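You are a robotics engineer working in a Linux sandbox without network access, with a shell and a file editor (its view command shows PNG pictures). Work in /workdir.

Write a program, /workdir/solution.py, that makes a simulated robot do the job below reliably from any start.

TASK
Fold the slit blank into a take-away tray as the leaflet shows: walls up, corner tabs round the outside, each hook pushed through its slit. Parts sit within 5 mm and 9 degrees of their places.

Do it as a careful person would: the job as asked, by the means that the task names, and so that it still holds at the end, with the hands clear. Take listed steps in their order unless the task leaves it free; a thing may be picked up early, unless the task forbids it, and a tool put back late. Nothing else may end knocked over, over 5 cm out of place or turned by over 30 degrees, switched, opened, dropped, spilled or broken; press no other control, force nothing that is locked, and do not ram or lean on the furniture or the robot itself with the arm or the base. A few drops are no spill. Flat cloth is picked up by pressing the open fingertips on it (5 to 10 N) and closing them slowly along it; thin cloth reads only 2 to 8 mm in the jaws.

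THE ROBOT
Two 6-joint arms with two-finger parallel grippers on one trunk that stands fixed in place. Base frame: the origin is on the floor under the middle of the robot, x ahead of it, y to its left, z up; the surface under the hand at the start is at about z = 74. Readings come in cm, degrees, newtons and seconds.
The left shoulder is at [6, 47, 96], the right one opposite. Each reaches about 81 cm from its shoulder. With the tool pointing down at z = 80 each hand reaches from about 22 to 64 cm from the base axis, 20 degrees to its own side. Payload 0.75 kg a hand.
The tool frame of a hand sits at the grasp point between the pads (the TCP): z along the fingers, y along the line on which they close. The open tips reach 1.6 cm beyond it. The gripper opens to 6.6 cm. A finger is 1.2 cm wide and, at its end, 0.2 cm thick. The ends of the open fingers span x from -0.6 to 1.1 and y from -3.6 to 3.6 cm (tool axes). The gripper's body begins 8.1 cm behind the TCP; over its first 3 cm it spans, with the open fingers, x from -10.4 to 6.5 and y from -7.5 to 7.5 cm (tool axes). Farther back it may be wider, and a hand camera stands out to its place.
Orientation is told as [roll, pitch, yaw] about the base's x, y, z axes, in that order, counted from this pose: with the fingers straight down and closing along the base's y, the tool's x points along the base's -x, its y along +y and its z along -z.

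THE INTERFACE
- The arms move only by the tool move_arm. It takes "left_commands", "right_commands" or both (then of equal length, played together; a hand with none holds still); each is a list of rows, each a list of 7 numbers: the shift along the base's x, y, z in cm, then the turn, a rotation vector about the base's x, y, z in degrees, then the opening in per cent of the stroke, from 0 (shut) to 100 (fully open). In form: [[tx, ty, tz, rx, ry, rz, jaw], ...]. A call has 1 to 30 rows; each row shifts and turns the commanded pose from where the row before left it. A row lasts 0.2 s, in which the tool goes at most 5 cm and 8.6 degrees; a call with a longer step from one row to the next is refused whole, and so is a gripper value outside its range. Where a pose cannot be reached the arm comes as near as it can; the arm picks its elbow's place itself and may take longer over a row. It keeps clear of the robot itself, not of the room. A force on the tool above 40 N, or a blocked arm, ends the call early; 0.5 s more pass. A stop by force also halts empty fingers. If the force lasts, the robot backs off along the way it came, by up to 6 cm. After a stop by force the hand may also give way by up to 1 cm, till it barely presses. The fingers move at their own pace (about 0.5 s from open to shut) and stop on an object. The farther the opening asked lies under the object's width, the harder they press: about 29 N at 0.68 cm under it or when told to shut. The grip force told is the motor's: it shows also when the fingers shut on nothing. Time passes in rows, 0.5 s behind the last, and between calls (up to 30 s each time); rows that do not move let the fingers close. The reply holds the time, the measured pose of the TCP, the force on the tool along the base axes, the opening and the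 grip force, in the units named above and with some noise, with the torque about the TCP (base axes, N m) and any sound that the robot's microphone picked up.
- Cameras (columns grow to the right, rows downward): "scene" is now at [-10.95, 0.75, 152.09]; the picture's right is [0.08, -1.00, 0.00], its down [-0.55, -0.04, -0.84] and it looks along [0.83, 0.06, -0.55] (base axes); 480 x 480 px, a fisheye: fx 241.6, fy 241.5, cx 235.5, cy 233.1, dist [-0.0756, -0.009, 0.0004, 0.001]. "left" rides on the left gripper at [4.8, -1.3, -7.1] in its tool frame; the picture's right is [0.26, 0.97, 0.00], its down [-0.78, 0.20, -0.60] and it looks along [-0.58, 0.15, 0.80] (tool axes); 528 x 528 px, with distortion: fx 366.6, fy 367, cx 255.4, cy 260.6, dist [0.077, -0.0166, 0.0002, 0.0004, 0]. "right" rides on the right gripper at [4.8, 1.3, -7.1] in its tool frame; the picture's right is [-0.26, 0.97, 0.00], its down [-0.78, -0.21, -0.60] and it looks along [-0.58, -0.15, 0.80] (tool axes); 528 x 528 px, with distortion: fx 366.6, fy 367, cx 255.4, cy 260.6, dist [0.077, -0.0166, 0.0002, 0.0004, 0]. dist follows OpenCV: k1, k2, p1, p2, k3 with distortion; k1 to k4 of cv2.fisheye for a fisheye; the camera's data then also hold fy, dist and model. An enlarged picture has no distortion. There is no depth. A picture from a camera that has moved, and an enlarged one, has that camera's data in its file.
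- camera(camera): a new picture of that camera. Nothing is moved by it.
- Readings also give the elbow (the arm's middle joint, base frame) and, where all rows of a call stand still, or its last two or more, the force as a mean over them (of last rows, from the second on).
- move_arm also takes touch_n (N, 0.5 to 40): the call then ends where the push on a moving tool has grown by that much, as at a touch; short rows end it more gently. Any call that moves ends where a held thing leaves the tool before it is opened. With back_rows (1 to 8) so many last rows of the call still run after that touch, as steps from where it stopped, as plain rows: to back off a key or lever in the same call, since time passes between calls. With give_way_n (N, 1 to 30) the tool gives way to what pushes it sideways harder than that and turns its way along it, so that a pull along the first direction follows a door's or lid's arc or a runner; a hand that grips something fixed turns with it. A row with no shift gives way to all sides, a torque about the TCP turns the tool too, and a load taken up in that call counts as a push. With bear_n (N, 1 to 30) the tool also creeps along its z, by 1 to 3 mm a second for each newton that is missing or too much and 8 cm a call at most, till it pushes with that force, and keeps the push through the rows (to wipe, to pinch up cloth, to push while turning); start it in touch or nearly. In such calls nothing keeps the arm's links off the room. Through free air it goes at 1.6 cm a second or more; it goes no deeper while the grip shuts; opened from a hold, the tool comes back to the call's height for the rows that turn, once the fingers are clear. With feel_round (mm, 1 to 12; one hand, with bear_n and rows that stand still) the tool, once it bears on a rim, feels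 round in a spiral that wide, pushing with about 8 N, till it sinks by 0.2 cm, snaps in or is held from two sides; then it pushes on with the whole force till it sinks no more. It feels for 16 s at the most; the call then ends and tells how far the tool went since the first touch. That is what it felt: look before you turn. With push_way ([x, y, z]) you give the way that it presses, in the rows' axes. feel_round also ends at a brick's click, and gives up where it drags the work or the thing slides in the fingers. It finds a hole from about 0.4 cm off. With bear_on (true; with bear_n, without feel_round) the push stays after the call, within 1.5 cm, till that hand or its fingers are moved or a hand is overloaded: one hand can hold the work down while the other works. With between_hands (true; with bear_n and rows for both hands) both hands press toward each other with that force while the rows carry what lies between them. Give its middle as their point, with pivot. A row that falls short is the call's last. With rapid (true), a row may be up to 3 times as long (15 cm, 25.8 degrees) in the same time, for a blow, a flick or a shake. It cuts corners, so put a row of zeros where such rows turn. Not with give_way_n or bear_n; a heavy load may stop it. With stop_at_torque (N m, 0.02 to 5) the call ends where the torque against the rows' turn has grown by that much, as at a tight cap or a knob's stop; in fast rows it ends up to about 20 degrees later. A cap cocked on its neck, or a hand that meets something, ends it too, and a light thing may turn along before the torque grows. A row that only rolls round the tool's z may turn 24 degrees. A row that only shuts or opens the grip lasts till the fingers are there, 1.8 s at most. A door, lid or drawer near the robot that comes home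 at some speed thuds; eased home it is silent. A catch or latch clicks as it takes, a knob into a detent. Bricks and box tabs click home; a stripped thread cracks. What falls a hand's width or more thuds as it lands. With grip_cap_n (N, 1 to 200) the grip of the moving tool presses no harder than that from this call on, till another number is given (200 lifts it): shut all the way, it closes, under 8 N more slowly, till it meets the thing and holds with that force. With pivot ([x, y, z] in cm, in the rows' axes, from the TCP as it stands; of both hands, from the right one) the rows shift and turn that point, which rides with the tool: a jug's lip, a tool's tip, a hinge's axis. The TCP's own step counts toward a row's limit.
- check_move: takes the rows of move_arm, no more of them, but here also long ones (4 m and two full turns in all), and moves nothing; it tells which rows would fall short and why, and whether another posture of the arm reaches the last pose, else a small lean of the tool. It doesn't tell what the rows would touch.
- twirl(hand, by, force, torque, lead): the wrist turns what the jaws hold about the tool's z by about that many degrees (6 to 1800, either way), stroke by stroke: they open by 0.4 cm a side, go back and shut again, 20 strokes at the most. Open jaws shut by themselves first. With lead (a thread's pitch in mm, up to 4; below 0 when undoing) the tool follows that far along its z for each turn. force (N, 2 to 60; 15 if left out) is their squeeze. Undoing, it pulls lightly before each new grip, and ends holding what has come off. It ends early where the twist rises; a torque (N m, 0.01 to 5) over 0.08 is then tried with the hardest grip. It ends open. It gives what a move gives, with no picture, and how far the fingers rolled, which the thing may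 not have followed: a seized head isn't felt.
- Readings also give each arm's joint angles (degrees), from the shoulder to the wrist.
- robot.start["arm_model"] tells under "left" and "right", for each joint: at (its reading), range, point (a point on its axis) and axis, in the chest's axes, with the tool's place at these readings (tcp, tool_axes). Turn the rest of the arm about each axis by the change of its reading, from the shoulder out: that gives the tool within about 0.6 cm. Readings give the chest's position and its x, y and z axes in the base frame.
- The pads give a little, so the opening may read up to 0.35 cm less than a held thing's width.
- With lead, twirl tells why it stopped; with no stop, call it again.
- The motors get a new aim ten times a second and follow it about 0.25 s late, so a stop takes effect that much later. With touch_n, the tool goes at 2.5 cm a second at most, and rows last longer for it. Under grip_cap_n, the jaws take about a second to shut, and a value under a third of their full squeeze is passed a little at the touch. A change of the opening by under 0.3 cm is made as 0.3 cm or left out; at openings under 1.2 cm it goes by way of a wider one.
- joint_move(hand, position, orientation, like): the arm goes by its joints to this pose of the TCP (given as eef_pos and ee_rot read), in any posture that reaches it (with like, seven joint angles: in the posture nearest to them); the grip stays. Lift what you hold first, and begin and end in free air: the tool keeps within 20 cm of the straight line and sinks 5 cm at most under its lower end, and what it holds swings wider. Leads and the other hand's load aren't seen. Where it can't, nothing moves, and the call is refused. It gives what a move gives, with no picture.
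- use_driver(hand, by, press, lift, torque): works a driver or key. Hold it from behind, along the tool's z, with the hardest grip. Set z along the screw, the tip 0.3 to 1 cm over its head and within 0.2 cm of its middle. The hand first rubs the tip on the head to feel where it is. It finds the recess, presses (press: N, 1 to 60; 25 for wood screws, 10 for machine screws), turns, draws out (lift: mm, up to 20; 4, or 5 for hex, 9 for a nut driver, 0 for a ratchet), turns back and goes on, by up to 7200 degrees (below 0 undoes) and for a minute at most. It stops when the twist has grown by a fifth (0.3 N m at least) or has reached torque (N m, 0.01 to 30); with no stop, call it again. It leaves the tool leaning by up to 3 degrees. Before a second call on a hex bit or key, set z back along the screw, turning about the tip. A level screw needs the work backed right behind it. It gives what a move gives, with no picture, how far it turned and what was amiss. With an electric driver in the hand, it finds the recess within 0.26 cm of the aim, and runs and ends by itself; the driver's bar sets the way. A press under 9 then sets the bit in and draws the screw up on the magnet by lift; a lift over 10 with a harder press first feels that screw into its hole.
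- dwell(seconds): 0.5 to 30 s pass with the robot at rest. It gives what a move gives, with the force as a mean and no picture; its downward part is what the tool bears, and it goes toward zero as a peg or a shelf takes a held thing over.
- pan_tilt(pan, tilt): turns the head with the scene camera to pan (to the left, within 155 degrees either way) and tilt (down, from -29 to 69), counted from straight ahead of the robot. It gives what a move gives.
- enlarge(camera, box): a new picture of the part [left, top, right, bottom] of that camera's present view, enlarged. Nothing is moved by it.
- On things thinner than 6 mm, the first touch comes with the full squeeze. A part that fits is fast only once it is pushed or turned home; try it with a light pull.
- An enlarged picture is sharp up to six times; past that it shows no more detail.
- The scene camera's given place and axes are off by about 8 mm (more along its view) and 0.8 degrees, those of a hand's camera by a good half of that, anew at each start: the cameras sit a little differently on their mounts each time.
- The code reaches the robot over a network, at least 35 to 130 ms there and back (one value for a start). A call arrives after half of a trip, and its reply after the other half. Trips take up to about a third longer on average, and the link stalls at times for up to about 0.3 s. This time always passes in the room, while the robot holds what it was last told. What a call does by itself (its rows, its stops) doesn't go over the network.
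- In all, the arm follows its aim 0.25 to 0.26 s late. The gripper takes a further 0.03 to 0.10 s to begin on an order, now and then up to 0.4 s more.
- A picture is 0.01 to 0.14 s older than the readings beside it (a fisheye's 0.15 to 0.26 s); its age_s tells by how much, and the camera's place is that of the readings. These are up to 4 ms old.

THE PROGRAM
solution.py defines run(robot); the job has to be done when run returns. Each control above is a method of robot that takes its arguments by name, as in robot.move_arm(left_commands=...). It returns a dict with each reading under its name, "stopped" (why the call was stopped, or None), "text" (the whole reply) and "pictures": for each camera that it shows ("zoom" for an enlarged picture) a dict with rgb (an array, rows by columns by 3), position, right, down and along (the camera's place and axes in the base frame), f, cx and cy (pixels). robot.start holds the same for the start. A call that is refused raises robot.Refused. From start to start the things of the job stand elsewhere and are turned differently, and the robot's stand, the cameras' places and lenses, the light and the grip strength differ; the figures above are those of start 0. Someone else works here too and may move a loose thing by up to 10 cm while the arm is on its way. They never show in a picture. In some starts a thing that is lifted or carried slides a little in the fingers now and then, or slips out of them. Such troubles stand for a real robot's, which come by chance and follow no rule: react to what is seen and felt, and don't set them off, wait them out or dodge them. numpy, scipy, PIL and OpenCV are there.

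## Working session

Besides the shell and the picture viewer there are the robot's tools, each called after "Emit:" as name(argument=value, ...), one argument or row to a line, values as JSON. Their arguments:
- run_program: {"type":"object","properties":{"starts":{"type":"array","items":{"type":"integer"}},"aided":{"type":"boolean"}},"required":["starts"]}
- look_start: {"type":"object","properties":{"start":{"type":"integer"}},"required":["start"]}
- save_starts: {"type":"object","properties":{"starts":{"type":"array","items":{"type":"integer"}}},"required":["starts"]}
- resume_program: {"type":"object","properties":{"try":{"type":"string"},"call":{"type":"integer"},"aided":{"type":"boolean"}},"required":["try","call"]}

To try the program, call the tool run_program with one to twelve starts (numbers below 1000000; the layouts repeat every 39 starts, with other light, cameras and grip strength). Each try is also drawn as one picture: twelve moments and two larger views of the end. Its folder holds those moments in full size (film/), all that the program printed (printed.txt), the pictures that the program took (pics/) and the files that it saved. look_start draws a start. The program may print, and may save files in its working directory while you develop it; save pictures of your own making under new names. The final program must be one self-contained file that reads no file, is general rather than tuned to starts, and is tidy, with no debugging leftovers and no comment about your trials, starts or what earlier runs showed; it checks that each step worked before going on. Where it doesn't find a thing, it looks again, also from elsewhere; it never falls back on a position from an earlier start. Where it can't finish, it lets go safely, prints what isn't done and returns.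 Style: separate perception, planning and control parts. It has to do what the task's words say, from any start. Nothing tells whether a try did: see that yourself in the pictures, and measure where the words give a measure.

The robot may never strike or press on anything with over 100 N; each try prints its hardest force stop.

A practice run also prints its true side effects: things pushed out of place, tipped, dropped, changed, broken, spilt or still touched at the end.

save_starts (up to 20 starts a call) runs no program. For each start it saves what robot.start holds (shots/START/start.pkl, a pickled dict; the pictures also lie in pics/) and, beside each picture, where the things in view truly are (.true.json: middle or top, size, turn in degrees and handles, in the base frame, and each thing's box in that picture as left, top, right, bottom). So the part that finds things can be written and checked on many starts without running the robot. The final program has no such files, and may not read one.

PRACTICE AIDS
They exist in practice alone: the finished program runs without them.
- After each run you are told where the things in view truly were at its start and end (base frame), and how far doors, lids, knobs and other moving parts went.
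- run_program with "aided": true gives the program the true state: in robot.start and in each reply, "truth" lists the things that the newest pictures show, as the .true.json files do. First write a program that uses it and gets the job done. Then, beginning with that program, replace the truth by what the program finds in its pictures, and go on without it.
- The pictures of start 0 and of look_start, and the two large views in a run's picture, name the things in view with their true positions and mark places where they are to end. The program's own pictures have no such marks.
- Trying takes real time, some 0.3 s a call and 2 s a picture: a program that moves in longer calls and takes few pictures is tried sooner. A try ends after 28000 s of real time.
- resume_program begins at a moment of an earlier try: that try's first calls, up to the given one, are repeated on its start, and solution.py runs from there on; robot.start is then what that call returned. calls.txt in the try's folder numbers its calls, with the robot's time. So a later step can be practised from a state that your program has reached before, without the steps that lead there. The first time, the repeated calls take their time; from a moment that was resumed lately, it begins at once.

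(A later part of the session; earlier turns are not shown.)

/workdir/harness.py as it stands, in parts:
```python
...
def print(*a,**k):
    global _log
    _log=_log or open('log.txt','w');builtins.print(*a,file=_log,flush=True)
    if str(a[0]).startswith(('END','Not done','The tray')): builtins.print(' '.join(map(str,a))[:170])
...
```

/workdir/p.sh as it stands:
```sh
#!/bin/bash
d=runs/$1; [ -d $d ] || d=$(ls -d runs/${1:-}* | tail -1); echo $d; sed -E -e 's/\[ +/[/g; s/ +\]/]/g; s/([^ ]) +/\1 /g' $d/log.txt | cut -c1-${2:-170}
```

```bash
cd /workdir && cat src/g_ctrl.py; cat harness.py opt.py
```

```text
# ---------------------------------------------------------------- control: the arms

class Trouble(Exception):
    """A step could not be done."""


class Arm:
    """One arm's readings and command, with the sag and the play that lie between the two."""
    SAG = vec(0, 1.19, 1.2, 4, 4, 4)                    # degrees per metre of lever
    PLAY = vec(0.16, 0.25, 0.39, 0.16, 0.16, 0.12)      # degrees, without load
    PLAY_BY_LOAD = vec(0, 0.65, 0, 0, 0, 0)             # degrees per metre of lever
    STIFFNESS = vec(1.1, 4.2, 4.2, 3.0, 3.0, 3.0)       # N m per degree
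    STILL = vec(0.04, 0.06, 0.06, 0.05, 0.05, 0.1)      # degrees: a smaller step is left out

    def __init__(self, start, hand):
        self.hand, self.kinematics = hand, Kinematics(start, hand)
        self.joints = np.delete(start[hand + "_joint angles"], 2)
        self.read(start)
        self.goal = self.joints.copy()
        self.aim = self.joints + self.SAG * self.levers(self.joints) + vec(0, 0.27, 0, 0, 0, 0)
        self.heading, self.load = np.zeros(6), np.zeros(6)
        self.jaw = STROKE

    def read(self, reply):
        self.pose = read_pose(reply, self.hand)
        told = np.delete(reply[self.hand + "_joint angles"], 2)
        solved = self.kinematics.solve(self.pose, told)
        self.joints = told if solved is None or np.abs(solved - told).max() > 1.5 else solved
        self.opening = reply[self.hand + "_opening"]
        self.force = np.array(reply[self.hand + "_wrist_force"])

    def levers(self, joints):
        """The levers (m) at which the weights of the upper arm, the forearm and the hand hang on each joint."""
        T, points, axes = self.kinematics.chain(joints)
        rise = [np.cross(axes, p - points)[:, 2] / 100 for p in (points[2], points[3], T[:3, 3])]
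        return rise[0] * (np.arange(6) < 2) + rise[1] * (np.arange(6) < 3) + 0.5 * rise[2]

    def load_for(self, force, point):
        """By how much the aims must lie beyond the joints for this point of the tool to push with this force."""
        T, points, axes = self.kinematics.chain(self.joints)
        return np.cross(axes, apply(T, point) - points) @ force / 100 / self.STIFFNESS

    def aims_for(self, path, load, free):
        """Joint aims that lead the joints through these angles in spite of their sag and play."""
        aims, at = [], self.joints if free else self.goal
        loaded = (np.abs(load) > 0.5 * self.PLAY) & (np.arange(6) != 1)
        growing = np.abs(load) > np.abs(self.load) + 0.2 * self.PLAY
        self.heading = np.where(loaded & growing, np.sign(load), self.heading)
        for k, joints in enumerate(path):
            against = loaded & ((joints - at) * load < 0) & (self.heading * load > 0)
            moving = np.abs(joints - at) > np.where(against, 0.6 * self.PLAY, self.STILL)
            self.heading = np.where(moving, np.sign(joints - at), self.heading)
            at = np.where(moving, joints, at)
            levers = self.levers(at)
            aims.append(at + self.SAG * levers + self.heading * (self.PLAY + self.PLAY_BY_LOAD * np.abs(levers))
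                        + self.load + (load - self.load) * (k + 1) / len(path))
        self.load, self.goal = load, at
        return aims

    def aim_at(self, joints, load, heading):
        levers = self.levers(joints)
        self.goal, self.load, self.heading = joints, load, heading
        return joints + self.SAG * levers + heading * (self.PLAY + self.PLAY_BY_LOAD * np.abs(levers)) + load

    def learn(self, before, gain=0.5):
        """After a move that nothing held up: where a joint came to rest tells where its aim truly lies."""
        moved = np.abs(self.joints - before) > 2 * self.STILL
        short = (self.goal - self.joints) * self.heading > 0
        self.aim = self.aim + gain * np.clip(self.joints - self.goal, -1, 1) * (moved | short)


class Rig:
    """Moves the hands to poses in the blank's frame, as far as the belief knows the readings' errors."""
    TRAVEL_HEIGHT, PARK = 10.0, vec(30, 35, TABLE + 14)
    TIP_BIAS = 0.17     # the fingertips meet a surface this much lower than the cameras tell

    def __init__(self, robot):
        self.robot = robot
        self.arms = {hand: Arm(robot.start, hand) for hand in HANDS}
        self.belief = Belief({hand: arm.kinematics for hand, arm in self.arms.items()})
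        self.clicks = 0

    def take(self, reply):
        self.clicks += "click" in reply["text"]
        for arm in self.arms.values():
            arm.read(reply)
        return reply

    def rest(self, seconds=0.5):
        self.take(self.robot.dwell(seconds=seconds))

    def tool(self, hand, joints=None):
        return inverse(self.belief.blank()) @ self.belief.tool(hand, self.arms[hand].joints if joints is None else joints)

    def tip(self, hand):
        return apply(self.tool(hand), TIP)

    def joints_for(self, hand, T, near=None):
        joints = self.arms[hand].kinematics.solve(self.belief.blank() @ T, near)
        if joints is None:
            raise Trouble("the %s hand cannot reach" % hand)
        return joints - self.belief.x[self.belief.ERRORS[hand]]

    def load_for(self, hand, force, point=TIP):
        return self.arms[hand].load_for(self.belief.blank()[:3, :3] @ force, point)

    def rows(self, hand, aims, jaws):
        arm = self.arms[hand]
        poses = [arm.kinematics.forward(q) for q in [arm.aim] + aims]
        return [[*map(float, difference(b, a)), float(np.clip(100 * jaw / STROKE, 0, 100))]
                for a, b, jaw in zip(poses, poses[1:], jaws)]

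    def split(self, aims, jaws):
        """The same aims with others put in where a step is too long for one row."""
        steps = np.array([[max(np.linalg.norm(row[:3]) / 4.0, np.linalg.norm(row[3:6]) / 7.5)
                           for row in self.rows(hand, aims[hand], jaws[hand])] for hand in aims])
        counts = np.maximum(1, np.ceil(steps.max(axis=0))).astype(int)
        finer = {hand: [a + (b - a) * (k + 1) / n for a, b, n in zip([self.arms[hand].aim] + path, path, counts)
                        for k in range(n)] for hand, path in aims.items()}
        return finer, {hand: list(np.repeat(jaws[hand], counts)) for hand in aims}

    def send(self, aims, jaws, loose=False, **options):
        """Plays joint aims and openings (lists of equal length by hand); loose: the card may leave the pads."""
        while any(aims.values()):
            aims, jaws = self.split(aims, jaws)
            commands = {hand + "_commands": self.rows(hand, aims[hand][:30], jaws[hand][:30]) for hand in aims}
            reply = self.take(self.robot.move_arm(**commands, **options))
            slip = re.search(r"row (\d+).*left the tool", reply["stopped"] or "")
            fault = reply["stopped"] or ("a pose was out of reach" if "out of reach" in reply["text"] else None)
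            played = int(slip.group(1)) if slip else 30
            for hand in aims:
                arm = self.arms[hand]
                arm.aim, arm.jaw = aims[hand][:played][-1], jaws[hand][:played][-1]
                aims[hand], jaws[hand] = aims[hand][played:], jaws[hand][played:]
                if fault:
                    balance = arm.aim_at(arm.joints.copy(), np.zeros(6), np.zeros(6))
                    arm.aim = balance if slip else arm.joints.copy()
            if fault and not (slip and loose):
                raise Trouble(fault)

    def route(self, hand, poses, speed=2.5, spin=6.0, free=True):
        """Joint angles that lead the tool through these poses, at most so many cm and degrees a row."""
        arm = self.arms[hand]
        path = [arm.joints if free else arm.goal]
        at = self.tool(hand, path[0])
        for T in poses:
            d = difference(T, at)
            for share in ramp(0, 1, 1 / max(1, np.linalg.norm(d[:3]) / speed, np.linalg.norm(d[3:]) / spin))[1:]:
                path.append(self.joints_for(hand, between(at, T, share), path[-1]))
            at = T
        return path[1:]

    def lead(self, hand, path, opening=None, free=True, force=(0, 0, 0), point=TIP, **options):
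        """Goes through joint angles; free: nothing touches the hand. Else a point of it comes to push with a force."""
        arm, before = self.arms[hand], self.arms[hand].joints
        jaws = list(np.broadcast_to(arm.jaw if opening is None else opening, len(path)))
        self.send({hand: arm.aims_for(path, self.load_for(hand, force, point), free)}, {hand: jaws}, **options)
        if free:
            arm.learn(before)

    def follow(self, hand, poses, opening=None, speed=2.5, free=True, **options):
        self.lead(hand, self.route(hand, poses, speed, free=free), opening, free, **options)

    def settle(self, hand, T, within=0.07):
        for _ in range(5):
            self.follow(hand, [T])
            if np.linalg.norm(self.tip(hand) - apply(T, TIP)) < within:
                break

    def grip(self, hand, opening, **options):
        self.send({hand: [self.arms[hand].aim]}, {hand: [opening]}, loose=True, **options)

    def bear(self, hand, newtons, sink=0.0):
        """Sinks by the shoulder alone, which leaves the other joints' play as it is, and presses down."""
        arm, load = self.arms[hand], self.load_for(hand, -newtons * UP)
        shoulder = np.eye(6)[1]
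        lever = np.radians(load[1] * arm.STIFFNESS[1] * 100 / newtons)
        start, aim = arm.aim, arm.aim_at(arm.joints + shoulder * sink / lever, load, shoulder)
        self.send({hand: [start + (aim - start) * k / 3 for k in (1, 2, 3)]}, {hand: [arm.jaw] * 3})

    def land(self, hand, T, within):
        """Sets the fingertips down lightly, after lining them up on the arc along which they will sink."""
        T = raised(T, -self.TIP_BIAS)
        spot = apply(T, TIP)
        arm = spot - apply(inverse(self.belief.blank()), self.arms[hand].kinematics.shoulder)
        way = np.r_[-arm[:2] * arm[2] / (arm[:2] @ arm[:2]), 1]
        for _ in range(5):
            for height in (0.85, 0.5):
                self.follow(hand, [pose(None, way * height) @ T])
            off = self.tip(hand) - spot
            if np.linalg.norm(off - way * off[2]) < within:
                break
        self.bear(hand, 2, sink=off[2])

    def rise(self, hand, height):
        """Goes straight up, and on to the same pose with no load left."""
        self.arms[hand].goal = self.arms[hand].joints.copy()
        T = self.tool(hand)
        if self.tip(hand)[2] < height - 1:
            self.follow(hand, [raised(T, 0.3), raised(T, 1), at_height(T, height)], free=False, loose=True)

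    def parked(self, hand):
        """Joint angles at which a hand is out of the way and may spin."""
        return self.arms[hand].kinematics.solve(tool_at(self.PARK * vec(1, 1 if hand == "left" else -1, 1), 180))

    def swing_through(self, hand, stops):
        path = [self.arms[hand].joints]
        for stop in stops:
            path += list(np.linspace(path[-1], stop, int(np.max(np.abs(stop - path[-1]) / vec(4, 4, 5, 6, 6, 7))) + 2)[1:])
        self.lead(hand, path[1:], STROKE)

    def park(self, hand):
        self.rise(hand, self.TRAVEL_HEIGHT)
        self.swing_through(hand, [np.r_[self.parked(hand)[:5], self.arms[hand].joints[5]]])

    def travel(self, hand, T):
        """Brings the open hand to a pose from above; a long spin is made where the hand parks."""
        self.rise(hand, self.TRAVEL_HEIGHT)
        above, spin = self.joints_for(hand, at_height(T, self.TRAVEL_HEIGHT)), self.arms[hand].joints[5]
        detour = [np.r_[self.parked(hand)[:5], angle] for angle in (spin, above[5]) if abs(above[5] - spin) > 40]
        self.swing_through(hand, detour + [above, self.joints_for(hand, T, above)])


# ---------------------------------------------------------------- control: looking

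class Eyes:
    """Takes pictures and keeps the belief and the room up to date with them."""
    HEAD_POSES = ((0, 52), (18, 46), (-18, 46), (0, 60))

    def __init__(self, rig):
        self.rig, self.robot, self.belief, self.room = rig, rig.robot, rig.belief, Room()
        self.head = None
        self.last_joints = {hand: arm.joints for hand, arm in rig.arms.items()}

    def picture(self, camera):
        return Picture(self.robot.camera(camera=camera)["pictures"][camera])

    def view(self, picture, source, leaflet=None, shapes=()):
        arms = self.rig.arms
        return View(self.belief, picture, source, {hand: arms[hand].joints for hand in HANDS},
                    {hand: arms[hand].opening for hand in HANDS}, leaflet, shapes)

    def calibrate(self, hand):
        """Finds how the camera sits on the open hand; tells whether the fingers were seen well enough for that."""
        self.rig.rest()
        picture = self.picture(hand)
        told = inverse(self.rig.arms[hand].pose) @ picture.pose
        found = find_camera_mount(picture, told, STROKE)
        self.belief.mounts[hand] = told if found is None else found
        return found is not None

    def absorb(self, picture, source):
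        beyond = self.room.beyond_table(self.belief.blank()[:3, 3])
        fit = fit_blank(self.belief, self.view(picture, source, self.room.leaflet, beyond))
        if fit.good():
            self.belief.x, self.belief.P = fit.x, fit.P
        return fit.good()

    def look(self, hand):
        """Looks at the blank from a hand; it must be about where it is thought to be."""
        self.rig.rest()
        joints = self.rig.arms[hand].joints
        self.belief.loosen_hand(hand, joints, min(1, 0.15 + np.abs(joints - self.last_joints[hand]).max() / 40))
        self.last_joints[hand] = joints
        if not self.absorb(self.picture(hand), hand):
            raise Trouble("the %s hand does not see the blank where it was" % hand)

    def survey(self):
        """Finds the leaflet, the table and the blank from the head, turning it elsewhere if need be; False if it cannot."""
        for head in self.HEAD_POSES * 3:
            turned, self.head = head != self.head, head
            if turned:
                self.rig.take(self.robot.pan_tilt(pan=head[0], tilt=head[1]))
            self.rig.rest()
            picture = self.picture("scene")
            if turned:
                sight_plate(self.belief, picture)
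            leaflets = find_leaflet(self.view(picture, "scene"), self.room.leaflet)
            if leaflets:
                self.room.leaflet = leaflets[0]
            if self.room.leaflet is None and head != self.HEAD_POSES[-1]:
                continue
            view = self.view(picture, "scene", self.room.leaflet)
            if any(self.locate(view, place) for place in find_blank(view, self.belief)[:2]):
                return True
            self.belief.loosen(Belief.ANGLES, 3)
        return False

    def locate(self, view, place):
        """Tells whether a close look bears out that the blank lies about at this place."""
        self.belief.forget(Belief.PLACE, place, vec(1, 1, 3))
        middle = np.clip(view.pixels([[*place[:2], TABLE]])[0], 70, view.picture.size - 70)
        box = [int(pixel) for pixel in np.r_[middle - 68, middle + 68]]
        close = Picture(self.robot.enlarge(camera="scene", box=box)["pictures"]["zoom"])
        if not self.absorb(close, "scene"):
            return False
        if self.room.table is None:
            self.room.extend_table(apply(self.belief.blank(), rim_points(self.belief.angles())))
        self.room.extend_table(find_table(view))
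        return True


# ======== development harness ========
import pickle,time,glob,traceback
from PIL import Image, ImageDraw
import builtins
_log=None
def print(*a,**k):
    global _log
    _log=_log or open('log.txt','w');builtins.print(*a,file=_log,flush=True)
    if str(a[0]).startswith(('END','Not done','The tray')): builtins.print(' '.join(map(str,a))[:170])
np.set_printoptions(precision=2,suppress=True,linewidth=200)
SHORT={f:f[0][0].upper()+''.join('+' if k>0 else '-' for k in f[1:]) for f in FLAPS}
TNAMES={NAMES[f].replace(' tab',' corner tab'):f for f in FLAPS}
class D: n=0;pic=0;true={};new={};place=None;leaf=None;verbose=True;stop=None;resume=None;fit=None;t0=time.time();job=None;steps=999
TIME=Counter()
class Halt(BaseException): pass
class Counted:
    def __init__(s,r): s.r=r;s.start=r.start;s.Refused=r.Refused
    def __getattr__(s,k):
        if k.startswith('__'): raise AttributeError(k)
        f=getattr(s.r,k)
        def g(**a):
            D.n+=1;t=time.time();r=f(**a);D.reply=r;TIME[k+str(a.get('camera',''))[:1]]+=time.time()-t
            for l in r.get('text','').split('\n'):
                if re.search('heard',l,re.I): print('   SOUND',D.n,l)
                if 'out of reach' in l: print('   REACH',D.n,l[-150:])
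            if r.get('stopped'): print('   CUT',D.n,r['stopped'][:90])
            if r.get('pictures') and r.get('truth'):
                T={t['name']:t for t in r['truth']};b=T.get('slit tray blank')
                if b: D.place=vec(*b['centre'][:2],wrap(b['yaw']+90,180)-90,b['centre'][2]-74.1,b['tilt'])
                if 'tray leaflet' in T: D.leaf=vec(*T['tray leaflet']['centre'][:2],T['tray leaflet']['yaw'])
                D.new={TNAMES[k[16:]]:t['now'] for k,t in T.items() if k[16:] in TNAMES};D.true.update(D.new)
            return r
        return g
def overlay(fit):
    im=fit.picture.rgb.copy();v=fit.view
    im[v.hidden>0]=(im[v.hidden>0]*.7+vec(50,0,50)).astype(np.uint8)
    _,_,uv,n=fit.edges(fit.x)
    if len(uv):
        off,found=fit.match(uv,n,3);sh=sample(v.hidden,uv)==0
        for u,h,l in zip(uv,found&(abs(off)<2),sh):
            cv2.circle(im,(int(u[0]*16),int(u[1]*16)),16,(120,120,120) if not l else (0,255,0) if h else (255,0,0),-1,cv2.LINE_AA,4)
    return im
def save(im,t):
    im=Image.fromarray(im);d=ImageDraw.Draw(im);d.rectangle([0,12,6*len(t)+4,24],fill=(0,0,0));d.text((2,12),t,fill=(255,255,0));im.save(f'v{D.pic:03d}.jpg',quality=88);D.pic+=1
_fit=fit_blank
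def fit_blank(belief,view):
    t=time.time();f=_fit(belief,view);J=D.job;sd=np.sqrt(np.diag(f.P))
    ang=' '.join('%s=%.0f/%s%s'%(SHORT[k],f.x[i],'%.0f'%D.new[k] if k in D.new else '','?'*int(sd[i]>3.5)) for k in FLAPS for i in [belief.index(k)]
                 if (abs(f.x[i]-belief.x[i])>1.5 or belief.P[i,i]>4*f.P[i,i] or (view.source=='scene' and f.x[i]>3) or (k in D.new and abs(f.x[i]-D.new[k])>3)))
    src=view.source
    if src=='scene': where='at %s'%f.x[[0,1,5]].round(1)+('' if D.place is None else ' err %s'%(f.x[[0,1,5]]-D.place[:3]).round(1))+(' leaf %s'%(J.eyes.room.leaflet-(0 if D.leaf is None else D.leaf)).round(1) if J.eyes.room.leaflet is not None else ' NO LEAF')
    else:
        tip=lambda x:apply(inverse(belief.blank(x))@belief.tool(src,view.joints[src],x),TIP)
        where='d%s'%(tip(f.x)-tip(belief.x))+(' TILT %s'%D.place[3:] if D.place is not None and D.place[4]>.5 else '')
    line='v%d %s%s %d/%d m%d %s %s'%(D.pic,src[0].upper(),'' if f.good() else ' BAD',f.count,f.shown,f.mismatch,where,ang)
    print('   ',line)
    pickle.dump(dict(call=D.n,x=belief.x,P=belief.P,mounts=belief.mounts,tints=belief.tints,source=src,joints=view.joints,openings={h:a.opening for h,a in J.rig.arms.items()},leaflet=J.eyes.room.leaflet,shapes=J.eyes.room.beyond_table(belief.blank()[:3,3]),true=dict(D.true),new=D.new,place=D.place,fx=f.x),open(f'f{D.pic:03d}.pkl','wb'))
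    save(overlay(f),line[:86]);return f
def desc(r):
    if r is None: return '-'
    if isinstance(r,Lift): return desc(r.grip)+'^%d/%.2g'%(r.top,r.follow)
    n=type(r).__name__
    if isinstance(r,Clamp): return '%s(%s,%.0f,%d,%d)'%(n,SHORT[r.wall],(inverse(crease_frame(r.wall,0))@r.frame)[1,3],r.heading,r.lean)
    if isinstance(r,CornerRole): return n+'%+d'%r.facing
    return n+'%.2f'%r.drawback
def hook(c,name,before=None,after=None):
    f=getattr(c,name)
    def g(s,*a,**k):
        if before: before(s,*a,**k)
        r=f(s,*a,**k)
        if after: after(s,r,*a,**k)
        return r
    setattr(c,name,g)
def dump(o):
    return {k:v for k,v in o.__dict__.items() if not isinstance(v,(Rig,Eyes,Skills,Planner,Belief,Room,Counted,Kinematics)) and k not in('arms','kinematics','faults','table')}
def parts(j): return [j,j.rig,j.eyes,j.skills,j.belief,j.eyes.room]+[j.rig.arms[h] for h in HANDS]
def checkpoint(job):
    t=job.eyes.room.table
    pickle.dump(([dump(o) for o in parts(job)],None if t is None else t.points[t.vertices],D.true,D.start),open(f'ck{D.n}.pkl','wb'));D.ck=D.n
def announce(job,p):
    print('== [%d] %s m%.1f %s %s %s (%.0fs)'%(D.ck,p.step.name,p.margin,p.hand,desc(p.holder),desc(p.worker),time.time()-D.t0))
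    D.steps-=1
    if D.steps<0 or (D.stop and D.stop in p.step.name): raise Halt
hook(Job,'advance',before=checkpoint)
hook(Job,'carry_out',before=announce)
hook(Job,'sequel',after=lambda s,r,p:r and print('  + %s m%.1f %s'%(r.step.name,r.margin,desc(r.worker))))
hook(Planner,'slide',after=lambda s,r,*a:print('== [%d] slide'%D.ck,len(r[1]),*r[0][1:]))
hook(Skills,'check_grip',before=lambda s,h,f:print('    shut w%.2f'%s.rig.arms[h].opening,s.rig.tip(h),D.reply[h+'_gripper_force']))
hook(Rig,'land',after=lambda s,r,h,T,within:within<.1 and print('    landed',s.tip(h)-apply(T,TIP),'w%.2f'%s.arms[h].opening))
hook(Skills,'pinch',after=lambda s,r,h,role:print('    pinched w%.2f'%s.rig.arms[h].opening))
hook(Eyes,'calibrate',after=lambda s,r,h:r or print('NO MOUNT',h))
def run(robot):
    R=Counted(robot)
    if D.resume:
        state,table,D.true,R.start=pickle.load(open(glob.glob('/workdir/runs/%s*/ck%d.pkl'%D.resume)[0],'rb'));D.n=D.resume[1]
    D.start={k:v for k,v in R.start.items() if k!='pictures'}
    job=D.job=Job(R)
    try:
        if D.resume:
            for o,d in zip(parts(job),state): o.__dict__.update(d)
            if table is not None: job.eyes.room.extend_table(table)
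        else: job.get_ready()
        job.work();job.report()
    except Halt: print('halted')
    except Exception: print(traceback.format_exc());print('END crashed')
    print({k:int(v) for k,v in TIME.items()},'cpu %.0f'%time.process_time())
    print('END calls',D.n,'pics',D.pic,'%.0fs'%(time.time()-D.t0),' '.join('%s=%.0f'%(SHORT[f],D.true[f]) for f in FLAPS if f in D.true))
Job.ROUNDS=45
```

```bash
cd /workdir && ./p.sh 064_start40 170 | sed -n '/== \[92\]/,/Traceback/p' | head -40; for s in 39 47 63; do ./p.sh 064_start$s 150 | grep -E '^(runs|==|Trying| REACH| CUT|While| \+|END|Not)|BAD'; done
```

```text
== [92] slide 2 [36.28 10.64 -106.22] [35. -2. -90.]
    v10 L 244/246 m1 d[-0.26 0.26 0.14] 
    v11 R 97/121 m10 d[0.17 -0.21 -0.07] T+-=33/31
    v12 S 567/610 m0 at [35.2 -1.5 -91.5] err [0.3 0.2 0.5] leaf [0.9 0.6 -2.4] E+=28/29 T++=30/30 T+-=33/31
== [128] crease the left end wall m0.9 right Clamp(E+,-5,90,0)^58/0 Pin0.00 (385s)
    v13 R 152/155 m1 d[-0.28 -0.19 -0.16] T+-=31/31
    shut w0.47 [15.32 -4.79 1.9] 5.8
Trying again: the right hand has not got the right end wall by its faces
    v14 S 552/577 m0 at [35.3 -0.4 -91.9] err [0.3 0.3 0.1] leaf [0.9 0.8 -1.1] E+=38/37 T++=30/30 T+-=31/30
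== [145] crease the left end wall m0.6 right Clamp(E+,-5,-90,0)^52/0 Pin0.00 (416s)
    v15 R 172/179 m0 d[-0.04 0.2 0.39] 
    shut w0.28 [15.08 -4.85 1.32] 6.8
    v16 L 177/178 m1 d[0.02 -0.6 -0.03] TILT [0.2 1.] 
    v17 L 154/159 m1 d[0.01 0.14 0.05] TILT [0.2 1.] E+=83/89 E-=28/26 T-+=29/30 T--=25/30?
    v18 S 507/589 m0 at [35.8 0.5 -92.9] err [0.2 0.3 0.1] leaf [0.9 1.1 0.8] E+=50/50 E-=27/26 T++=30/30 T+-=31/30 T-+=29/30 T--=29/30
== [184] stand up the right end wall m-0.1 left Clamp(E-,0,90,0) Overfold0.00 (563s)
    v19 L 153/155 m4 d[-0.02 0.17 0.09] 
    shut w0.09 [-15.02 0.25 2.14] 32.6
    v20 R 132/147 m5 d[0.17 -0.05 -0.01] E-=84/89
    v21 R 88/91 m6 d[-0.13 -0.37 -0.31] E+=120/98? E-=84/89
    v22 S 445/508 m0 at [36.5 -0.4 -92.7] err [0.2 0.2 0.3] leaf [0.9 0.8 -0.5] E+=120/98? E-=51/52 T++=30/30 T+-=31/30 T-+=29/30 T--=29/30
== [217] slide 2 [34. 0. -90.] [34. 0. -90.]
    v23 L 155/179 m5 d[-0.36 -0.09 0.06] E+=104/98
    v24 R 149/151 m4 d[0.02 0.04 0.11] E+=100/98
Traceback (most recent call last):
runs/064_start39
== [6] slide 2 [39. 8. -84.]
== [42] crease the right end wall m-0.2 left Pinch0.00^58/0.3 Pin0.00 (140s)
== [84] slide 2 [39. -8. -84.]
== [119] crease the left end wall m3.6 right Clamp(E+,-5,-90,0)^58/0 Pin0.00 (360s)
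Trying again: the right hand has not got the right end wall by its faces
== [137] crease the left end wall m2.9 right Clamp(E+,-5,90,0)^58/0 Pin0.00 (400s)
== [176] stand up the right end wall m4.6 left Clamp(E-,0,90,0) Overfold0.00 (544s)
== [209] stand up the left end wall m4.7 right Clamp(E+,0,-90,0) Overfold0.00 (643s)
== [241] crease the front side wall m0.8 left Clamp(E-,-5,90,0)^58/1 Pin0.25 (730s)
== [279] slide 2 [40. -2. -60.]
== [313] crease the back side wall m1.3 right Clamp(S-,8,-90,0)^58/0 Pin0.10 (978s)
Trying again: the right hand has not got the front side wall by its faces
== [330] crease the back side wall m0.4 right Clamp(S-,4,90,0)^52/0 Pin0.10 (1017s)
Trying again: the right hand has not got the front side wall by its faces
== [348] slide 2 [38. 2. -72.]
== [382] crease the back side wall m1.4 right Clamp(S-,8,-90,0)^58/0 Pin0.10 (1152s)
Trying again: the right hand has not got the front side wall by its faces
== [400] crease the back side wall m0.2 right Clamp(S-,4,-90,0)^52/0 Pin0.10 (1199s)
Trying again: the right hand has not got the front side wall by its faces
== [417] slide 2 [39. 0. -66.]
== [452] crease the back side wall m1.3 right Clamp(S-,8,-90,0)^58/0 Pin0.10 (1329s)
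Trying again: the right hand has not got the front side wall by its faces
== [469] slide 2 [40. -4. -60.]
== [504] crease the back side wall m1.2 right Clamp(S-,4,90,0)^58/0 Pin0.10 (1465s)
Trying again: the right hand has not got the front side wall by its faces
== [521] crease the back side wall m0.2 right Clamp(S-,8,90,0)^58/0 Pin0.10 (1498s)
Trying again: the right hand has not got the front side wall by its faces
== [538] slide 2 [41. -6. -78.]
== [572] bend the front left hook m3.4 right Brace(S-,8,-90,0) Twist-1 (1617s)
== [659] bend the front right hook m3.1 left Brace(S-,-8,-90,0) Twist-1 (1925s)
== [719] push in the front right hook m-0.1 left Brace(S-,-8,-90,0) Tuck+1 (2140s)
Not done: the back side wall is not upright; the back right hook is not in its slit; the back left hook is not in its slit
END calls 762 pics 86 2276s E+=89 E-=89 S+=1 S-=91 T++=27 T+-=90 T-+=42 T--=90 H++=-0 H+-=96 H-+=0 H--=92
runs/064_start47
== [6] crease the right end wall m2.8 left Pinch0.00^58/0.3 Pin0.00 (22s)
Trying again: the right end wall took too little of a crease
== [58] crease the right end wall m3.7 left Pinch0.00^58/0.3 Pin0.00 (185s)
Trying again: stopped in row 28 (left hand): the held thing left the tool; the commanded pose is now the measured one
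== [100] crease the right end wall m3.6 left Pinch0.00^58/0.3 Pin0.42 (290s)
Trying again: the right end wall took too little of a crease
== [146] crease the right end wall m3.7 left Pinch0.00^58/0.3 Pin0.42 (435s)
Trying again: stopped in row 20 (left hand): the held thing left the tool; the commanded pose is now the measured one
== [180] crease the right end wall m3.7 left Pinch0.00^58/0.3 Pin0.42 (528s)
While clearing the right hand: the right hand cannot reach
While clearing the right hand: the right hand cannot reach
While clearing the right hand: the right hand cannot reach
Trying again: a pose was out of reach
== [215] crease the right end wall m3.6 left Pinch0.00^58/0.3 Pin0.42 (645s)
While clearing the right hand: the right hand cannot reach
While clearing the right hand: the right hand cannot reach
While clearing the right hand: the right hand cannot reach
Trying again: the right hand cannot reach
== [246] crease the right end wall m3.6 left Pinch0.00^58/0.3 Pin0.00 (691s)
While clearing the right hand: the right hand cannot reach
While clearing the right hand: the right hand cannot reach
While clearing the right hand: the right hand cannot reach
Trying again: the right hand cannot reach
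== [274] slide 2 [40. -10. -90.]
While clearing the right hand: the right hand cannot reach
While clearing the right hand: the right hand cannot reach
While clearing the right hand: the right hand cannot reach
Trying again: the right hand cannot reach
== [291] slide 2 [42. -10. -78.]
While clearing the right hand: the right hand cannot reach
While clearing the right hand: the right hand cannot reach
While clearing the right hand: the right hand cannot reach
Trying again: the right hand cannot reach
== [308] slide 2 [42. -10. -84.]
While clearing the right hand: the right hand cannot reach
While clearing the right hand: the right hand cannot reach
While clearing the right hand: the right hand cannot reach
Trying again: the right hand cannot reach
== [325] slide 2 [42. -10. -78.]
While clearing the right hand: the right hand cannot reach
While clearing the right hand: the right hand cannot reach
While clearing the right hand: the right hand cannot reach
Trying again: the right hand cannot reach
== [342] slide 2 [42. -10. -78.]
While clearing the right hand: the right hand cannot reach
While clearing the right hand: the right hand cannot reach
While clearing the right hand: the right hand cannot reach
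Trying again: the right hand cannot reach
== [359] slide 2 [42. -10. -78.]
While clearing the right hand: the right hand cannot reach
While clearing the right hand: the right hand cannot reach
While clearing the right hand: the right hand cannot reach
Trying again: the right hand cannot reach
== [376] slide 2 [42. -10. -78.]
While clearing the right hand: the right hand cannot reach
While clearing the right hand: the right hand cannot reach
While clearing the right hand: the right hand cannot reach
Trying again: the right hand cannot reach
Not done: the right end wall is not upright; the left end wall is not upright; the back side wall is not upright; the front side wall is not upright; 
END calls 396 pics 50 963s E+=10 E-=0 S+=0 S-=0 T++=12 T+-=12 T-+=1 T--=1 H++=1 H+-=1 H-+=1 H--=1
runs/064_start63
== [6] slide 2 [42. -10. -84.]
== [41] crease the left end wall m2.9 right Pinch0.00^58/0.3 Pin0.00 (128s)
Trying again: stopped in row 7 (right hand): the held thing left the tool; the commanded pose is now the measured one
== [85] crease the left end wall m3.0 right Pinch0.00^58/0.3 Pin0.00 (261s)
Trying again: the left end wall took too little of a crease
== [143] crease the left end wall m3.1 right Pinch0.00^58/0.3 Pin0.42 (435s)
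== [194] slide 2 [42. 10. -96.]
== [230] crease the right end wall m3.0 left Clamp(E-,5,90,0)^58/0 Pin0.00 (702s)
== [268] stand up the left end wall m4.2 right Clamp(E+,0,90,0) Overfold0.00 (873s)
== [300] stand up the right end wall m1.6 left Clamp(E-,0,90,0) Overfold0.00 (977s)
== [332] crease the front side wall m1.0 right Clamp(E+,5,90,0)^58/0.75 Pin0.00 (1081s)
== [370] slide 2 [40. 2. -114.]
== [406] slide 2 [40. 2. -114.]
    v44 R BAD 10/44 m68 d[-0.52 0.06 -0.09] E+=70/89?
Trying again: the right hand does not see the blank where it was
== [428] raise the front side wall m1.2 left Brace(S-,-9,90,0) - (1415s)
Trying again: the left hand has not got the front side wall by its faces
== [446] slide 2 [40. 2. -114.]
== [482] crease the back side wall m1.2 left Clamp(S-,-8,-90,0)^58/0 Pin0.25 (1565s)
== [521] raise the back side wall m2.7 right Brace(S+,-9,-90,0) - (1726s)
Trying again: the right hand has not got the back side wall by its faces
== [539] raise the back side wall m3.1 right Brace(S+,-9,-90,0) - (1771s)
== [560] bend the front left hook m0.4 right Brace(S-,4,90,0) Twist-1 (1828s)
Trying again: the right hand has not got the front side wall by its faces
== [577] bend the front left hook m0.7 right Brace(S-,4,90,0) Twist-1 (1865s)
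== [645] slide 2 [48. 2. -90.]
== [680] push in the front left hook m2.6 right Brace(S-,8,-90,0) Tuck+1 (2198s)
== [720] bend the front right hook m3.7 left Brace(S-,-4,90,0) Twist-1 (2324s)
== [803] slide 2 [38. -4. -96.]
== [840] bend the back left hook m2.8 right Brace(S+,-8,90,0) Twist+1 (2745s)
== [910] push in the back left hook m0.2 right Brace(S+,-4,90,0) Tuck+1 (3011s)
== [950] slide 2 [38. 6. -90.]
== [985] slide 2 [48. 6. -96.]
== [1019] slide 2 [38. 8. -96.]
== [1053] slide 2 [47. 4. -108.]
    v117 R BAD 12/45 m18 d[-0.36 0.01 -0.07] E-=81/89 S-=0/90? H-+=96/93
Trying again: the right hand does not see the blank where it was
== [1075] slide 2 [47. 4. -108.]
== [1110] slide 2 [38. 8. -96.]
== [1144] slide 2 [47. 4. -108.]
Not done: the back right hook is not in its slit
END calls 1181 pics 128 3788s E+=89 E-=89 S+=91 S-=90 T++=33 T+-=89 T-+=90 T--=89 H++=0 H+-=91 H-+=93 H--=92
```

```bash
cd /workdir && for s in 39 40 43 44 45 46 47 48 54 56 63 67; do echo "$s: $(grep -h 'shut w' runs/064_start$s/log.txt | sed -E 's/ *shut w([0-9.]+) .*\] ([0-9.]+)/\1:\2/' | tr '\n' ' ')"; done; ./p.sh 064_start39 150 | sed -n '/== \[313\]/,/== \[348\]/p'; sed -n '318,330p' runs/064_start39/calls.txt | cut -c1-420
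```

```text
39: 0.61:5.2 0.13:24.8 0.27:9.0 0.11:25.0 0.11:24.7 0.67:9.5 0.63:5.6 0.53:4.5 0.61:4.3 0.57:4.5 0.59:4.7 0.59:4.0 0.29:5.9 0.11:25.4 0.11:24.9 0.13:25.5 0.13:25.3 
40: 0.47:5.8 0.28:6.8 0.09:32.6 
43: 0.17:8.7 0.17:7.5 0.09:32.3 0.09:32.6 0.43:7.9 0.17:32.2 0.23:9.5 0.29:5.5 0.12:31.1 0.12:32.0 0.09:32.5 0.12:31.7 0.09:32.5 0.12:31.9 0.12:31.6 0.29:5.3 0.09:31.8 0.12:31.9 0.09:32.3 
44: 0.43:6.4 0.40:6.2 0.10:33.1 0.10:33.3 0.10:32.3 0.10:33.1 0.10:33.0 0.17:33.2 0.63:9.3 0.36:5.2 0.10:33.0 0.10:33.1 0.13:17.8 0.26:8.2 0.10:33.0 0.20:9.4 0.10:32.7 0.10:32.9 0.10:32.5 0.10:33.1 
45: 0.10:27.9 0.65:4.0 0.26:7.3 0.10:27.4 0.10:27.6 0.13:28.2 0.18:28.2 0.30:4.8 0.10:28.0 0.30:5.0 0.10:27.9 0.10:27.6 0.12:26.6 0.10:28.0 0.33:3.8 0.12:27.9 0.10:28.2 
46: 0.65:5.7 0.20:8.1 0.40:7.6 0.12:24.1 0.12:23.8 0.15:24.5 0.28:6.2 0.75:8.8 0.25:24.0 0.25:8.3 0.12:24.2 0.12:24.3 0.12:24.3 0.35:2.8 0.12:23.9 0.12:23.9 0.12:24.0 0.12:24.0 
47: 
48: 0.15:9.3 0.50:5.5 0.09:33.1 0.09:33.0 0.09:33.2 0.09:33.2 0.59:10.2 0.19:33.4 0.15:33.3 0.12:33.3 0.09:33.0 0.31:4.9 0.09:32.8 0.09:32.9 0.09:33.3 0.09:32.8 0.09:32.9 0.09:32.8 0.09:33.0 
54: 0.51:7.1 0.33:3.5 0.09:33.1 0.09:33.2 0.09:33.1 0.09:32.7 0.18:32.6 0.63:5.4 0.33:6.1 0.33:4.4 0.09:33.0 0.12:25.2 0.12:33.3 0.12:32.7 0.27:6.2 0.09:32.9 0.09:33.1 0.09:33.2 0.12:33.0 0.09:32.9 
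56: 0.12:22.0 0.12:21.9 0.12:22.2 0.12:21.6 0.12:21.9 0.12:22.2 0.24:21.6 0.43:13.5 0.29:5.0 0.12:21.5 0.48:2.4 0.48:2.9 0.48:2.4 0.48:2.4 0.48:3.0 0.29:6.5 0.12:22.5 0.12:22.3 0.12:21.5 0.12:21.9 0.12:22.6 0.12:21.8 
63: 0.11:28.3 0.11:28.0 0.11:27.0 0.11:28.2 0.73:9.6 0.31:5.5 0.64:11.0 0.20:27.7 0.53:4.0 0.34:4.0 0.11:28.1 0.31:4.3 0.11:27.9 0.11:28.4 0.34:2.5 0.11:28.3 0.22:9.6 
67: 0.58:4.8 0.16:9.1 0.22:8.5 0.10:31.3 0.10:31.1 0.10:31.1 0.29:9.0 0.19:30.8 0.10:30.9 0.10:31.2 0.10:31.4 0.10:30.7 0.10:30.9 0.32:3.8 0.10:31.3 0.10:30.6 0.10:31.1 0.10:31.1 
== [313] crease the back side wall m1.3 right Clamp(S-,8,-90,0)^58/0 Pin0.10 (978s)
    v34 R 118/118 m0 d[0.16 -0.19 -0.09] 
    shut w0.67 [7.9 -11.15 1.8] 9.5
Trying again: the right hand has not got the front side wall by its faces
    v35 S 606/625 m0 at [41.6 -1.3 -61.8] err [0.2 0. 0.2] leaf [1. 0.2 -0.1] E+=90/89 E-=89/90 S-=33/36 T++=30/29 T+-=30/29 T-+=43/43 T--=43/43
== [330] crease the back side wall m0.4 right Clamp(S-,4,90,0)^52/0 Pin0.10 (1017s)
    v36 R 192/196 m0 d[0.06 0.01 0.26] 
    shut w0.63 [3.87 -11.09 1.47] 5.6
Trying again: the right hand has not got the front side wall by its faces
    v37 S 603/621 m0 at [42.6 -0.6 -62.4] err [0.3 -0. -0.4] leaf [1. 0.2 -0.1] E+=90/89 E-=89/90 S-=37/40 T++=30/29 T+-=30/29 T-+=43/43 T--=43/43
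== [348] slide 2 [38. 2. -72.]
318 505.5 s dwell
319 505.6 s camera
320 506.7 s move_arm
321 507.5 s move_arm
322 508.4 s move_arm
323 509.4 s move_arm
324 511.9 s move_arm
325 512.7 s move_arm
326 514.9 s move_arm
327 516.3 s move_arm
328 517.1 s move_arm
329 518.5 s move_arm
330 520.7 s move_arm
```

```bash
cd /workdir && ./p.sh 064_start47 150 | sed -n '1,/== \[246\]/p' | grep -v While; ./p.sh 064_start63 150 | sed -n '/== \[41\]/,/== \[194\]/p'
```

```text
runs/064_start47
    v0 S 755/760 m0 at [42.1 13.4 -100.7] err [-0.8 0.2 0.3] leaf [-1.8 1.1 0.4] 
== [6] crease the right end wall m2.8 left Pinch0.00^58/0.3 Pin0.00 (22s)
    v1 L 449/472 m8 d[0.4 -0.87 -0.34] 
    v2 L 202/206 m9 d[0.01 0.01 -0.08] 
    v3 L 101/105 m1 d[0.03 -0.02 -0.02] 
    landed [-0.02 0.24 -0.01] w3.17
    pinched w2.77
    v4 R 177/180 m1 d[0.48 -0.77 -0.19] 
    v5 R 180/182 m5 d[-0.25 0.2 0.13] E+=1/-0 T++=28/0? T+-=1/-0
Trying again: the right end wall took too little of a crease
    v6 S 755/760 m0 at [42.7 12.8 -102.5] err [-0.5 0.1 -0.5] leaf [0.2 0.3 -0.2] T++=2/0
== [58] crease the right end wall m3.7 left Pinch0.00^58/0.3 Pin0.00 (185s)
    v7 L 380/400 m6 d[-0.12 -0.07 0.06] 
    v8 L 201/206 m21 d[0.09 0.04 -0.04] 
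    v9 L 110/114 m1 d[0. 0.02 -0.02] 
    landed [0.03 0.06 -0.15] w3.20
    pinched w2.81
    v10 R 173/174 m3 d[0.01 0.65 -0.06] 
   CUT 94 stopped in row 28 (left hand): the held thing left the tool; the commanded pose is now the
Trying again: stopped in row 28 (left hand): the held thing left the tool; the commanded pose is now the measured one
    v11 S 752/760 m0 at [42.8 13.2 -102.1] err [-0.4 0.1 -0.1] leaf [0.2 0.1 -0.9] E+=8/6 T++=12/11 T+-=11/11
== [100] crease the right end wall m3.6 left Pinch0.00^58/0.3 Pin0.42 (290s)
    v12 L 348/364 m10 d[-0.1 -0.02 0.05] 
    v13 L 200/204 m8 d[0.07 0.04 -0.05] 
    v14 L 107/111 m1 d[0.01 -0.02 -0.] 
    landed [-0.04 0.03 -0.16] w3.20
    pinched w2.81
    v15 R 126/127 m1 d[-0.03 -0.65 -0.18] 
    v16 R 123/124 m0 d[0.06 -0.29 -0.04] E+=14/10 T++=28/12? T+-=15/12
Trying again: the right end wall took too little of a crease
    v17 S 752/760 m0 at [42.9 13.3 -101.7] err [-0.4 0.1 -0.7] leaf [0.2 0.1 -0.2] E+=11/10 T++=13/12 T+-=13/12
== [146] crease the right end wall m3.7 left Pinch0.00^58/0.3 Pin0.42 (435s)
    v18 L 349/363 m8 d[-0.07 -0.07 0.04] 
    v19 L 202/207 m18 d[0.06 0.05 -0.04] 
    v20 L 109/115 m2 d[-0.01 0.02 -0.04] 
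    landed [0.02 0. -0.19] w3.20
    pinched w2.81
    v21 R 203/221 m1 d[-0.04 0.23 0.37] 
   CUT 174 stopped in row 20 (left hand): the held thing left the tool; the commanded pose is now the
Trying again: stopped in row 20 (left hand): the held thing left the tool; the commanded pose is now the measured one
    v22 S 753/760 m1 at [42.9 13.3 -101.6] err [-0.4 0. -0.6] leaf [0.2 0.1 -0.9] E+=7/6 T++=13/12 T+-=12/12
== [180] crease the right end wall m3.7 left Pinch0.00^58/0.3 Pin0.42 (528s)
    v23 L 356/375 m10 d[-0.04 -0.09 0.06] 
    v24 L 200/204 m6 d[0.08 0.05 -0.01] 
    v25 L 110/115 m2 d[0.03 0.01 -0.02] 
    landed [-0.04 0.01 -0.17] w3.20
    pinched w2.81
    v26 R 220/236 m6 d[0.17 0.1 0.39] 
   REACH 212 right hand out of reach, approached as far as the arm can: row 2 (row 2: joint 2 at its end (1 is at the shoulder); short by 1.2 cm and 0
Trying again: a pose was out of reach
    v27 S 649/657 m0 at [42.9 12.9 -99.5] err [-0.3 0. -0.5] leaf [0. -0.4 -2.8] E+=11/10 T++=28/12? T+-=13/12
== [215] crease the right end wall m3.6 left Pinch0.00^58/0.3 Pin0.42 (645s)
    v28 L 368/385 m7 d[-0.15 -0.01 0.01] T++=28/12?
    v29 L 205/210 m9 d[0.1 0.04 -0.04] T++=28/12?
    v30 L 112/116 m1 d[0.04 0.02 -0.02] T++=28/12?
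    landed [-0.04 0.06 -0.19] w3.20
    pinched w2.81
Trying again: the right hand cannot reach
    v31 S 647/654 m1 at [42.9 12.9 -99.6] err [-0.4 -0. -0.6] leaf [-0.2 -0.2 -6.5] E+=11/10 T++=28/12? T+-=13/12
== [246] crease the right end wall m3.6 left Pinch0.00^58/0.3 Pin0.00 (691s)
== [41] crease the left end wall m2.9 right Pinch0.00^58/0.3 Pin0.00 (128s)
    v4 R 418/443 m31 d[-1.44 -1.42 -0.28] 
    v5 R 185/193 m13 d[0.19 -0.08 -0.3] 
    v6 R 98/103 m1 d[-0.06 0. -0.09] 
    landed [0.01 -0.01 -0.11] w3.19
    pinched w2.80
    v7 L 176/178 m4 d[0.05 -1.36 -0.58] 
   CUT 79 stopped in row 7 (right hand): the held thing left the tool; the commanded pose is now the
Trying again: stopped in row 7 (right hand): the held thing left the tool; the commanded pose is now the measured one
    v8 S 680/751 m115 at [41.3 -10. -87.6] err [-2.8 0.5 -0.6] leaf [-2. 0.3 -2.2] E-=12/11 T-+=29/30 T--=30/30
== [85] crease the left end wall m3.0 right Pinch0.00^58/0.3 Pin0.00 (261s)
    v9 R 304/337 m42 d[-0.05 -0.03 0.23] 
    v10 R 173/190 m48 d[-0.19 0.08 -0.18] 
    v11 R 95/100 m1 d[0. -0.01 -0.06] 
    landed [0.12 -0.03 -0.12] w3.19
    pinched w2.80
    v12 L 98/152 m0 d[-0.43 -0.62 0.11] 
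    v13 L 114/150 m4 d[-0.18 -0.67 -0.03] E-=20/17 T--=28/30
Trying again: the left end wall took too little of a crease
    v14 S 692/759 m127 at [41.7 -10.1 -88.7] err [-2.7 0.7 0.3] leaf [-2. 0.6 0.2] E-=19/17 T-+=29/30 T--=29/30
== [143] crease the left end wall m3.1 right Pinch0.00^58/0.3 Pin0.42 (435s)
    v15 R 353/406 m45 d[0.21 -0.09 0.22] 
    v16 R 187/196 m14 d[-0.13 0. -0.15] 
    v17 R 104/112 m2 d[-0.07 0.03 -0.06] 
    landed [-0. -0.07 -0.11] w3.19
    pinched w2.80
    v18 L 164/169 m5 d[-0.72 0.24 -0.22] 
   CUT 185 stopped in row 17 (right hand): the held thing left the tool; the commanded pose is now th
    v19 L 147/155 m3 d[0.18 -0.04 -0.05] E-=29/28 T-+=31/31 T--=28/31?
    v20 S 683/752 m134 at [41.9 -9.6 -89.] err [-2.5 0.9 -0.] leaf [-1.7 0.8 -0.4] E-=29/28 T-+=31/31 T--=32/31
== [194] slide 2 [42. 10. -96.]
```

```bash
cd /workdir && sed -n '119,137p' runs/064_start39/calls.txt | tr '\n' ';'; cat > solution.py <<'E'
def run(robot):
    r=robot.start
    print(r['text'][-900:])
    for k in range(6):
        r=robot.dwell(seconds=0.5)
        print(r['time'],r['right_opening'],r['right_gripper_force'])
E
grep -n "JAW_STEP" src/*.py
```

```text
119 182.0 s move_arm;120 183.1 s dwell;121 183.2 s camera;122 183.8 s enlarge;123 190.7 s move_arm;124 192.3 s move_arm;125 193.4 s dwell;126 193.4 s camera;127 194.6 s move_arm;128 195.4 s move_arm;129 196.2 s move_arm;130 197.4 s move_arm;131 199.9 s move_arm;132 200.7 s move_arm;133 202.1 s move_arm;134 203.5 s move_arm;135 204.3 s move_arm;136 205.7 s move_arm;137 207.5 s move_arm;src/a_geom.py:123:STROKE, JAW_STEP = 6.6, 0.34       # the jaws make no smaller change of their opening
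src/f_plan.py:101:        for gap in np.linspace(gaps[0], gaps[-1], max(1, int((gaps[0] - gaps[-1]) / JAW_STEP)) + 1):
src/h_skills.py:91:        jaws = [gap - 0.35 if gap > 0.35 + JAW_STEP else 0 for gap in gaps]
```

Emit:
resume_program(
  try="064_start39",
  call=130,
)

```text
start 39: the program ran to its end; ended at 204 s after 6 calls; force stops 0; side effects: hooked tray is still touched; hooked tray right is still touched; picture: runs/065_start39/film.png
truly, at the start (base frame, cm): slit tray blank middle [37.1, 12.6, 74.1], turned -69.0 degrees; slit tray blank back left hook middle [42.3, 35.0, 74.1], turned to 0.0 degrees (shut 90.0, open 0.0); slit tray blank back left corner tab middle [43.1, 32.9, 74.1], turned to 0.0 degrees (shut 90.0, open 0.0); slit tray blank front right corner tab middle [31.1, -7.8, 74.1], turned to 0.0 degrees (shut 90.0, open 0.0); slit tray blank right end wall middle [43.2, -3.2, 74.1], turned to 0.0 degrees (shut 90.0, open 0.0); slit tray blank left end wall middle [31.0, 28.4, 74.1], turned to 0.0 degrees (shut 90.0, open 0.0); slit tray blank front right hook middle [31.9, -9.8, 74.1], turned to 0.0 degrees (shut 90.0, open 0.0); slit tray blank front side wall middle [25.2, 8.0, 74.1], turned to 0.0 degrees (shut 90.0, open 0.0); slit tray blank back right corner tab middle [55.2, 1.5, 74.1], turned to 0.0 degrees (shut 90.0, open 0.0); slit tray blank back right hook middle [56.0, -0.5, 74.1], turned to 0.0 degrees (shut 90.0, open 0.0); slit tray blank back side wall middle [49.0, 17.2, 74.1], turned to 0.0 degrees (shut 90.0, open 0.0); tray leaflet middle [66.5, 14.8, 87.3], turned -75.0 degrees
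truly, at the end (base frame, cm): slit tray blank middle [38.7, -8.1, 74.1], turned -82.0 degrees; slit tray blank right end wall middle [41.1, -24.6, 75.1], turned to 30.4 degrees (shut 90.0, open 0.0); slit tray blank front right corner tab middle [28.3, -26.5, 74.9], turned to 29.6 degrees (shut 90.0, open 0.0); slit tray blank back right corner tab middle [53.9, -22.7, 74.9], turned to 29.6 degrees (shut 90.0, open 0.0); slit tray blank back right hook middle [54.1, -24.6, 76.0], turned to -0.0 degrees (shut 90.0, open 0.0); slit tray blank front side wall middle [26.0, -10.0, 74.1], turned to 0.3 degrees (shut 90.0, open 0.0); slit tray blank back side wall middle [51.3, -6.3, 74.1], turned to 0.3 degrees (shut 90.0, open 0.0); slit tray blank left end wall middle [36.2, 8.6, 74.1], turned to 0.9 degrees (shut 90.0, open 0.0); slit tray blank back left hook middle [48.7, 12.6, 74.1], turned to -0.0 degrees (shut 90.0, open 0.0); slit tray blank front left corner tab middle [23.4, 6.6, 74.1], turned to -0.0 degrees (shut 90.0, open 0.0); slit tray blank back left corner tab middle [49.0, 10.4, 74.1], turned to -0.0 degrees (shut 90.0, open 0.0); tray leaflet middle [66.5, 14.8, 87.3], turned -75.0 degrees
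truly, parts that move: slit tray blank back left hook turns from 90 (shut) to 0 (open) degrees: 0 at the start, 0 to 0 on the way, -0 at the end; slit tray blank back left corner tab turns from 90 (shut) to 0 (open) degrees: 0 at the start, 0 to 0 on the way, -0 at the end; slit tray blank front right corner tab turns from 90 (shut) to 0 (open) degrees: 0 at the start, 0 to 56.4 on the way, 29.6 at the end; slit tray blank right end wall turns from 90 (shut) to 0 (open) degrees: 0 at the start, 0 to 53.1 on the way, 30.4 at the end; slit tray blank left end wall turns from 90 (shut) to 0 (open) degrees: 0 at the start, 0 to 0.9 on the way, 0.9 at the end; slit tray blank front right hook turns from 90 (shut) to 0 (open) degrees: 0 at the start, 0 to 0 on the way, -0 at the end; slit tray blank front side wall turns from 90 (shut) to 0 (open) degrees: 0 at the start, 0 to 0.3 on the way, 0.3 at the end; slit tray blank back right corner tab turns from 90 (shut) to 0 (open) degrees: 0 at the start, 0 to 56.4 on the way, 29.6 at the end
time: 197.4
left_eef_pos: [30.45, 34.9, 89.55]
left_ee_rot: [0.0, -0.1, -51.7]
left_wrist_force: [7.7, -4.1, -0.2]
left_mean force: [7.42, -4.13, -1.14]
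left_torque: [0.1, 0.15, -0.01]
left_opening: 6.59
left_gripper_force: 0.1
left_joint angles: [26.3, -6.5, 0.0, 131.0, 0.0, 55.5, -25.5]
left_elbow: [8.19, 45.89, 126.5]
right_eef_pos: [36.82, -25.33, 75.73]
right_ee_rot: [-1.3, 0.1, 9.0]
right_wrist_force: [-8.0, -6.2, 9.4]
right_mean force: [-7.65, -5.92, 10.0]
right_torque: [0.16, -0.11, 0.07]
right_opening: 3.07
right_gripper_force: 6.4
right_joint angles: [35.7, 28.7, 0.0, 113.8, -1.8, 38.2, 28.1]
right_elbow: [21.92, -35.5, 119.49]
right joints allow a turn about the tool's z of: [140.0, -200.0]
chest position: [-0.01, -0.0, 95.99]
chest axes: [[1.0, 0.0, 0.0001], [0.0, 1.0, 0.0], [-0.0001, 0.0, 1.0]]
head pan, tilt: [0.0, 52.0]
198.5 3.07 5.9
199.6 3.07 5.8
200.7 3.07 6.2
201.8 3.07 5.9
202.9 3.07 5.9
204.0 3.07 5.8
```

```bash
cd /workdir && cat > solution.py <<'E'
def run(robot):
    r=robot.start
    p=lambda t,r:print(t,r['time'],r['right_opening'],r['right_gripper_force'],r['right_eef_pos'],r['right_wrist_force'],r.get('stopped'))
    p('start',r)
    p('grip',robot.move_arm(right_commands=[[0,0,0,0,0,0,0]]))
    for k in range(3):
        p('dwell',robot.dwell(seconds=0.5))
    p('grip',robot.move_arm(right_commands=[[0,0,0,0,0,0,0]]))
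    p('grip',robot.move_arm(right_commands=[[0,0,0,0,0,0,0]]*5))
    p('grip200',robot.move_arm(right_commands=[[0,0,0,0,0,0,0]],grip_cap_n=200))
    p('open',robot.move_arm(right_commands=[[0,0,0,0,0,0,22]]))
    p('grip',robot.move_arm(right_commands=[[0,0,0,0,0,0,0]]))
E
```

```text
(no output)
```

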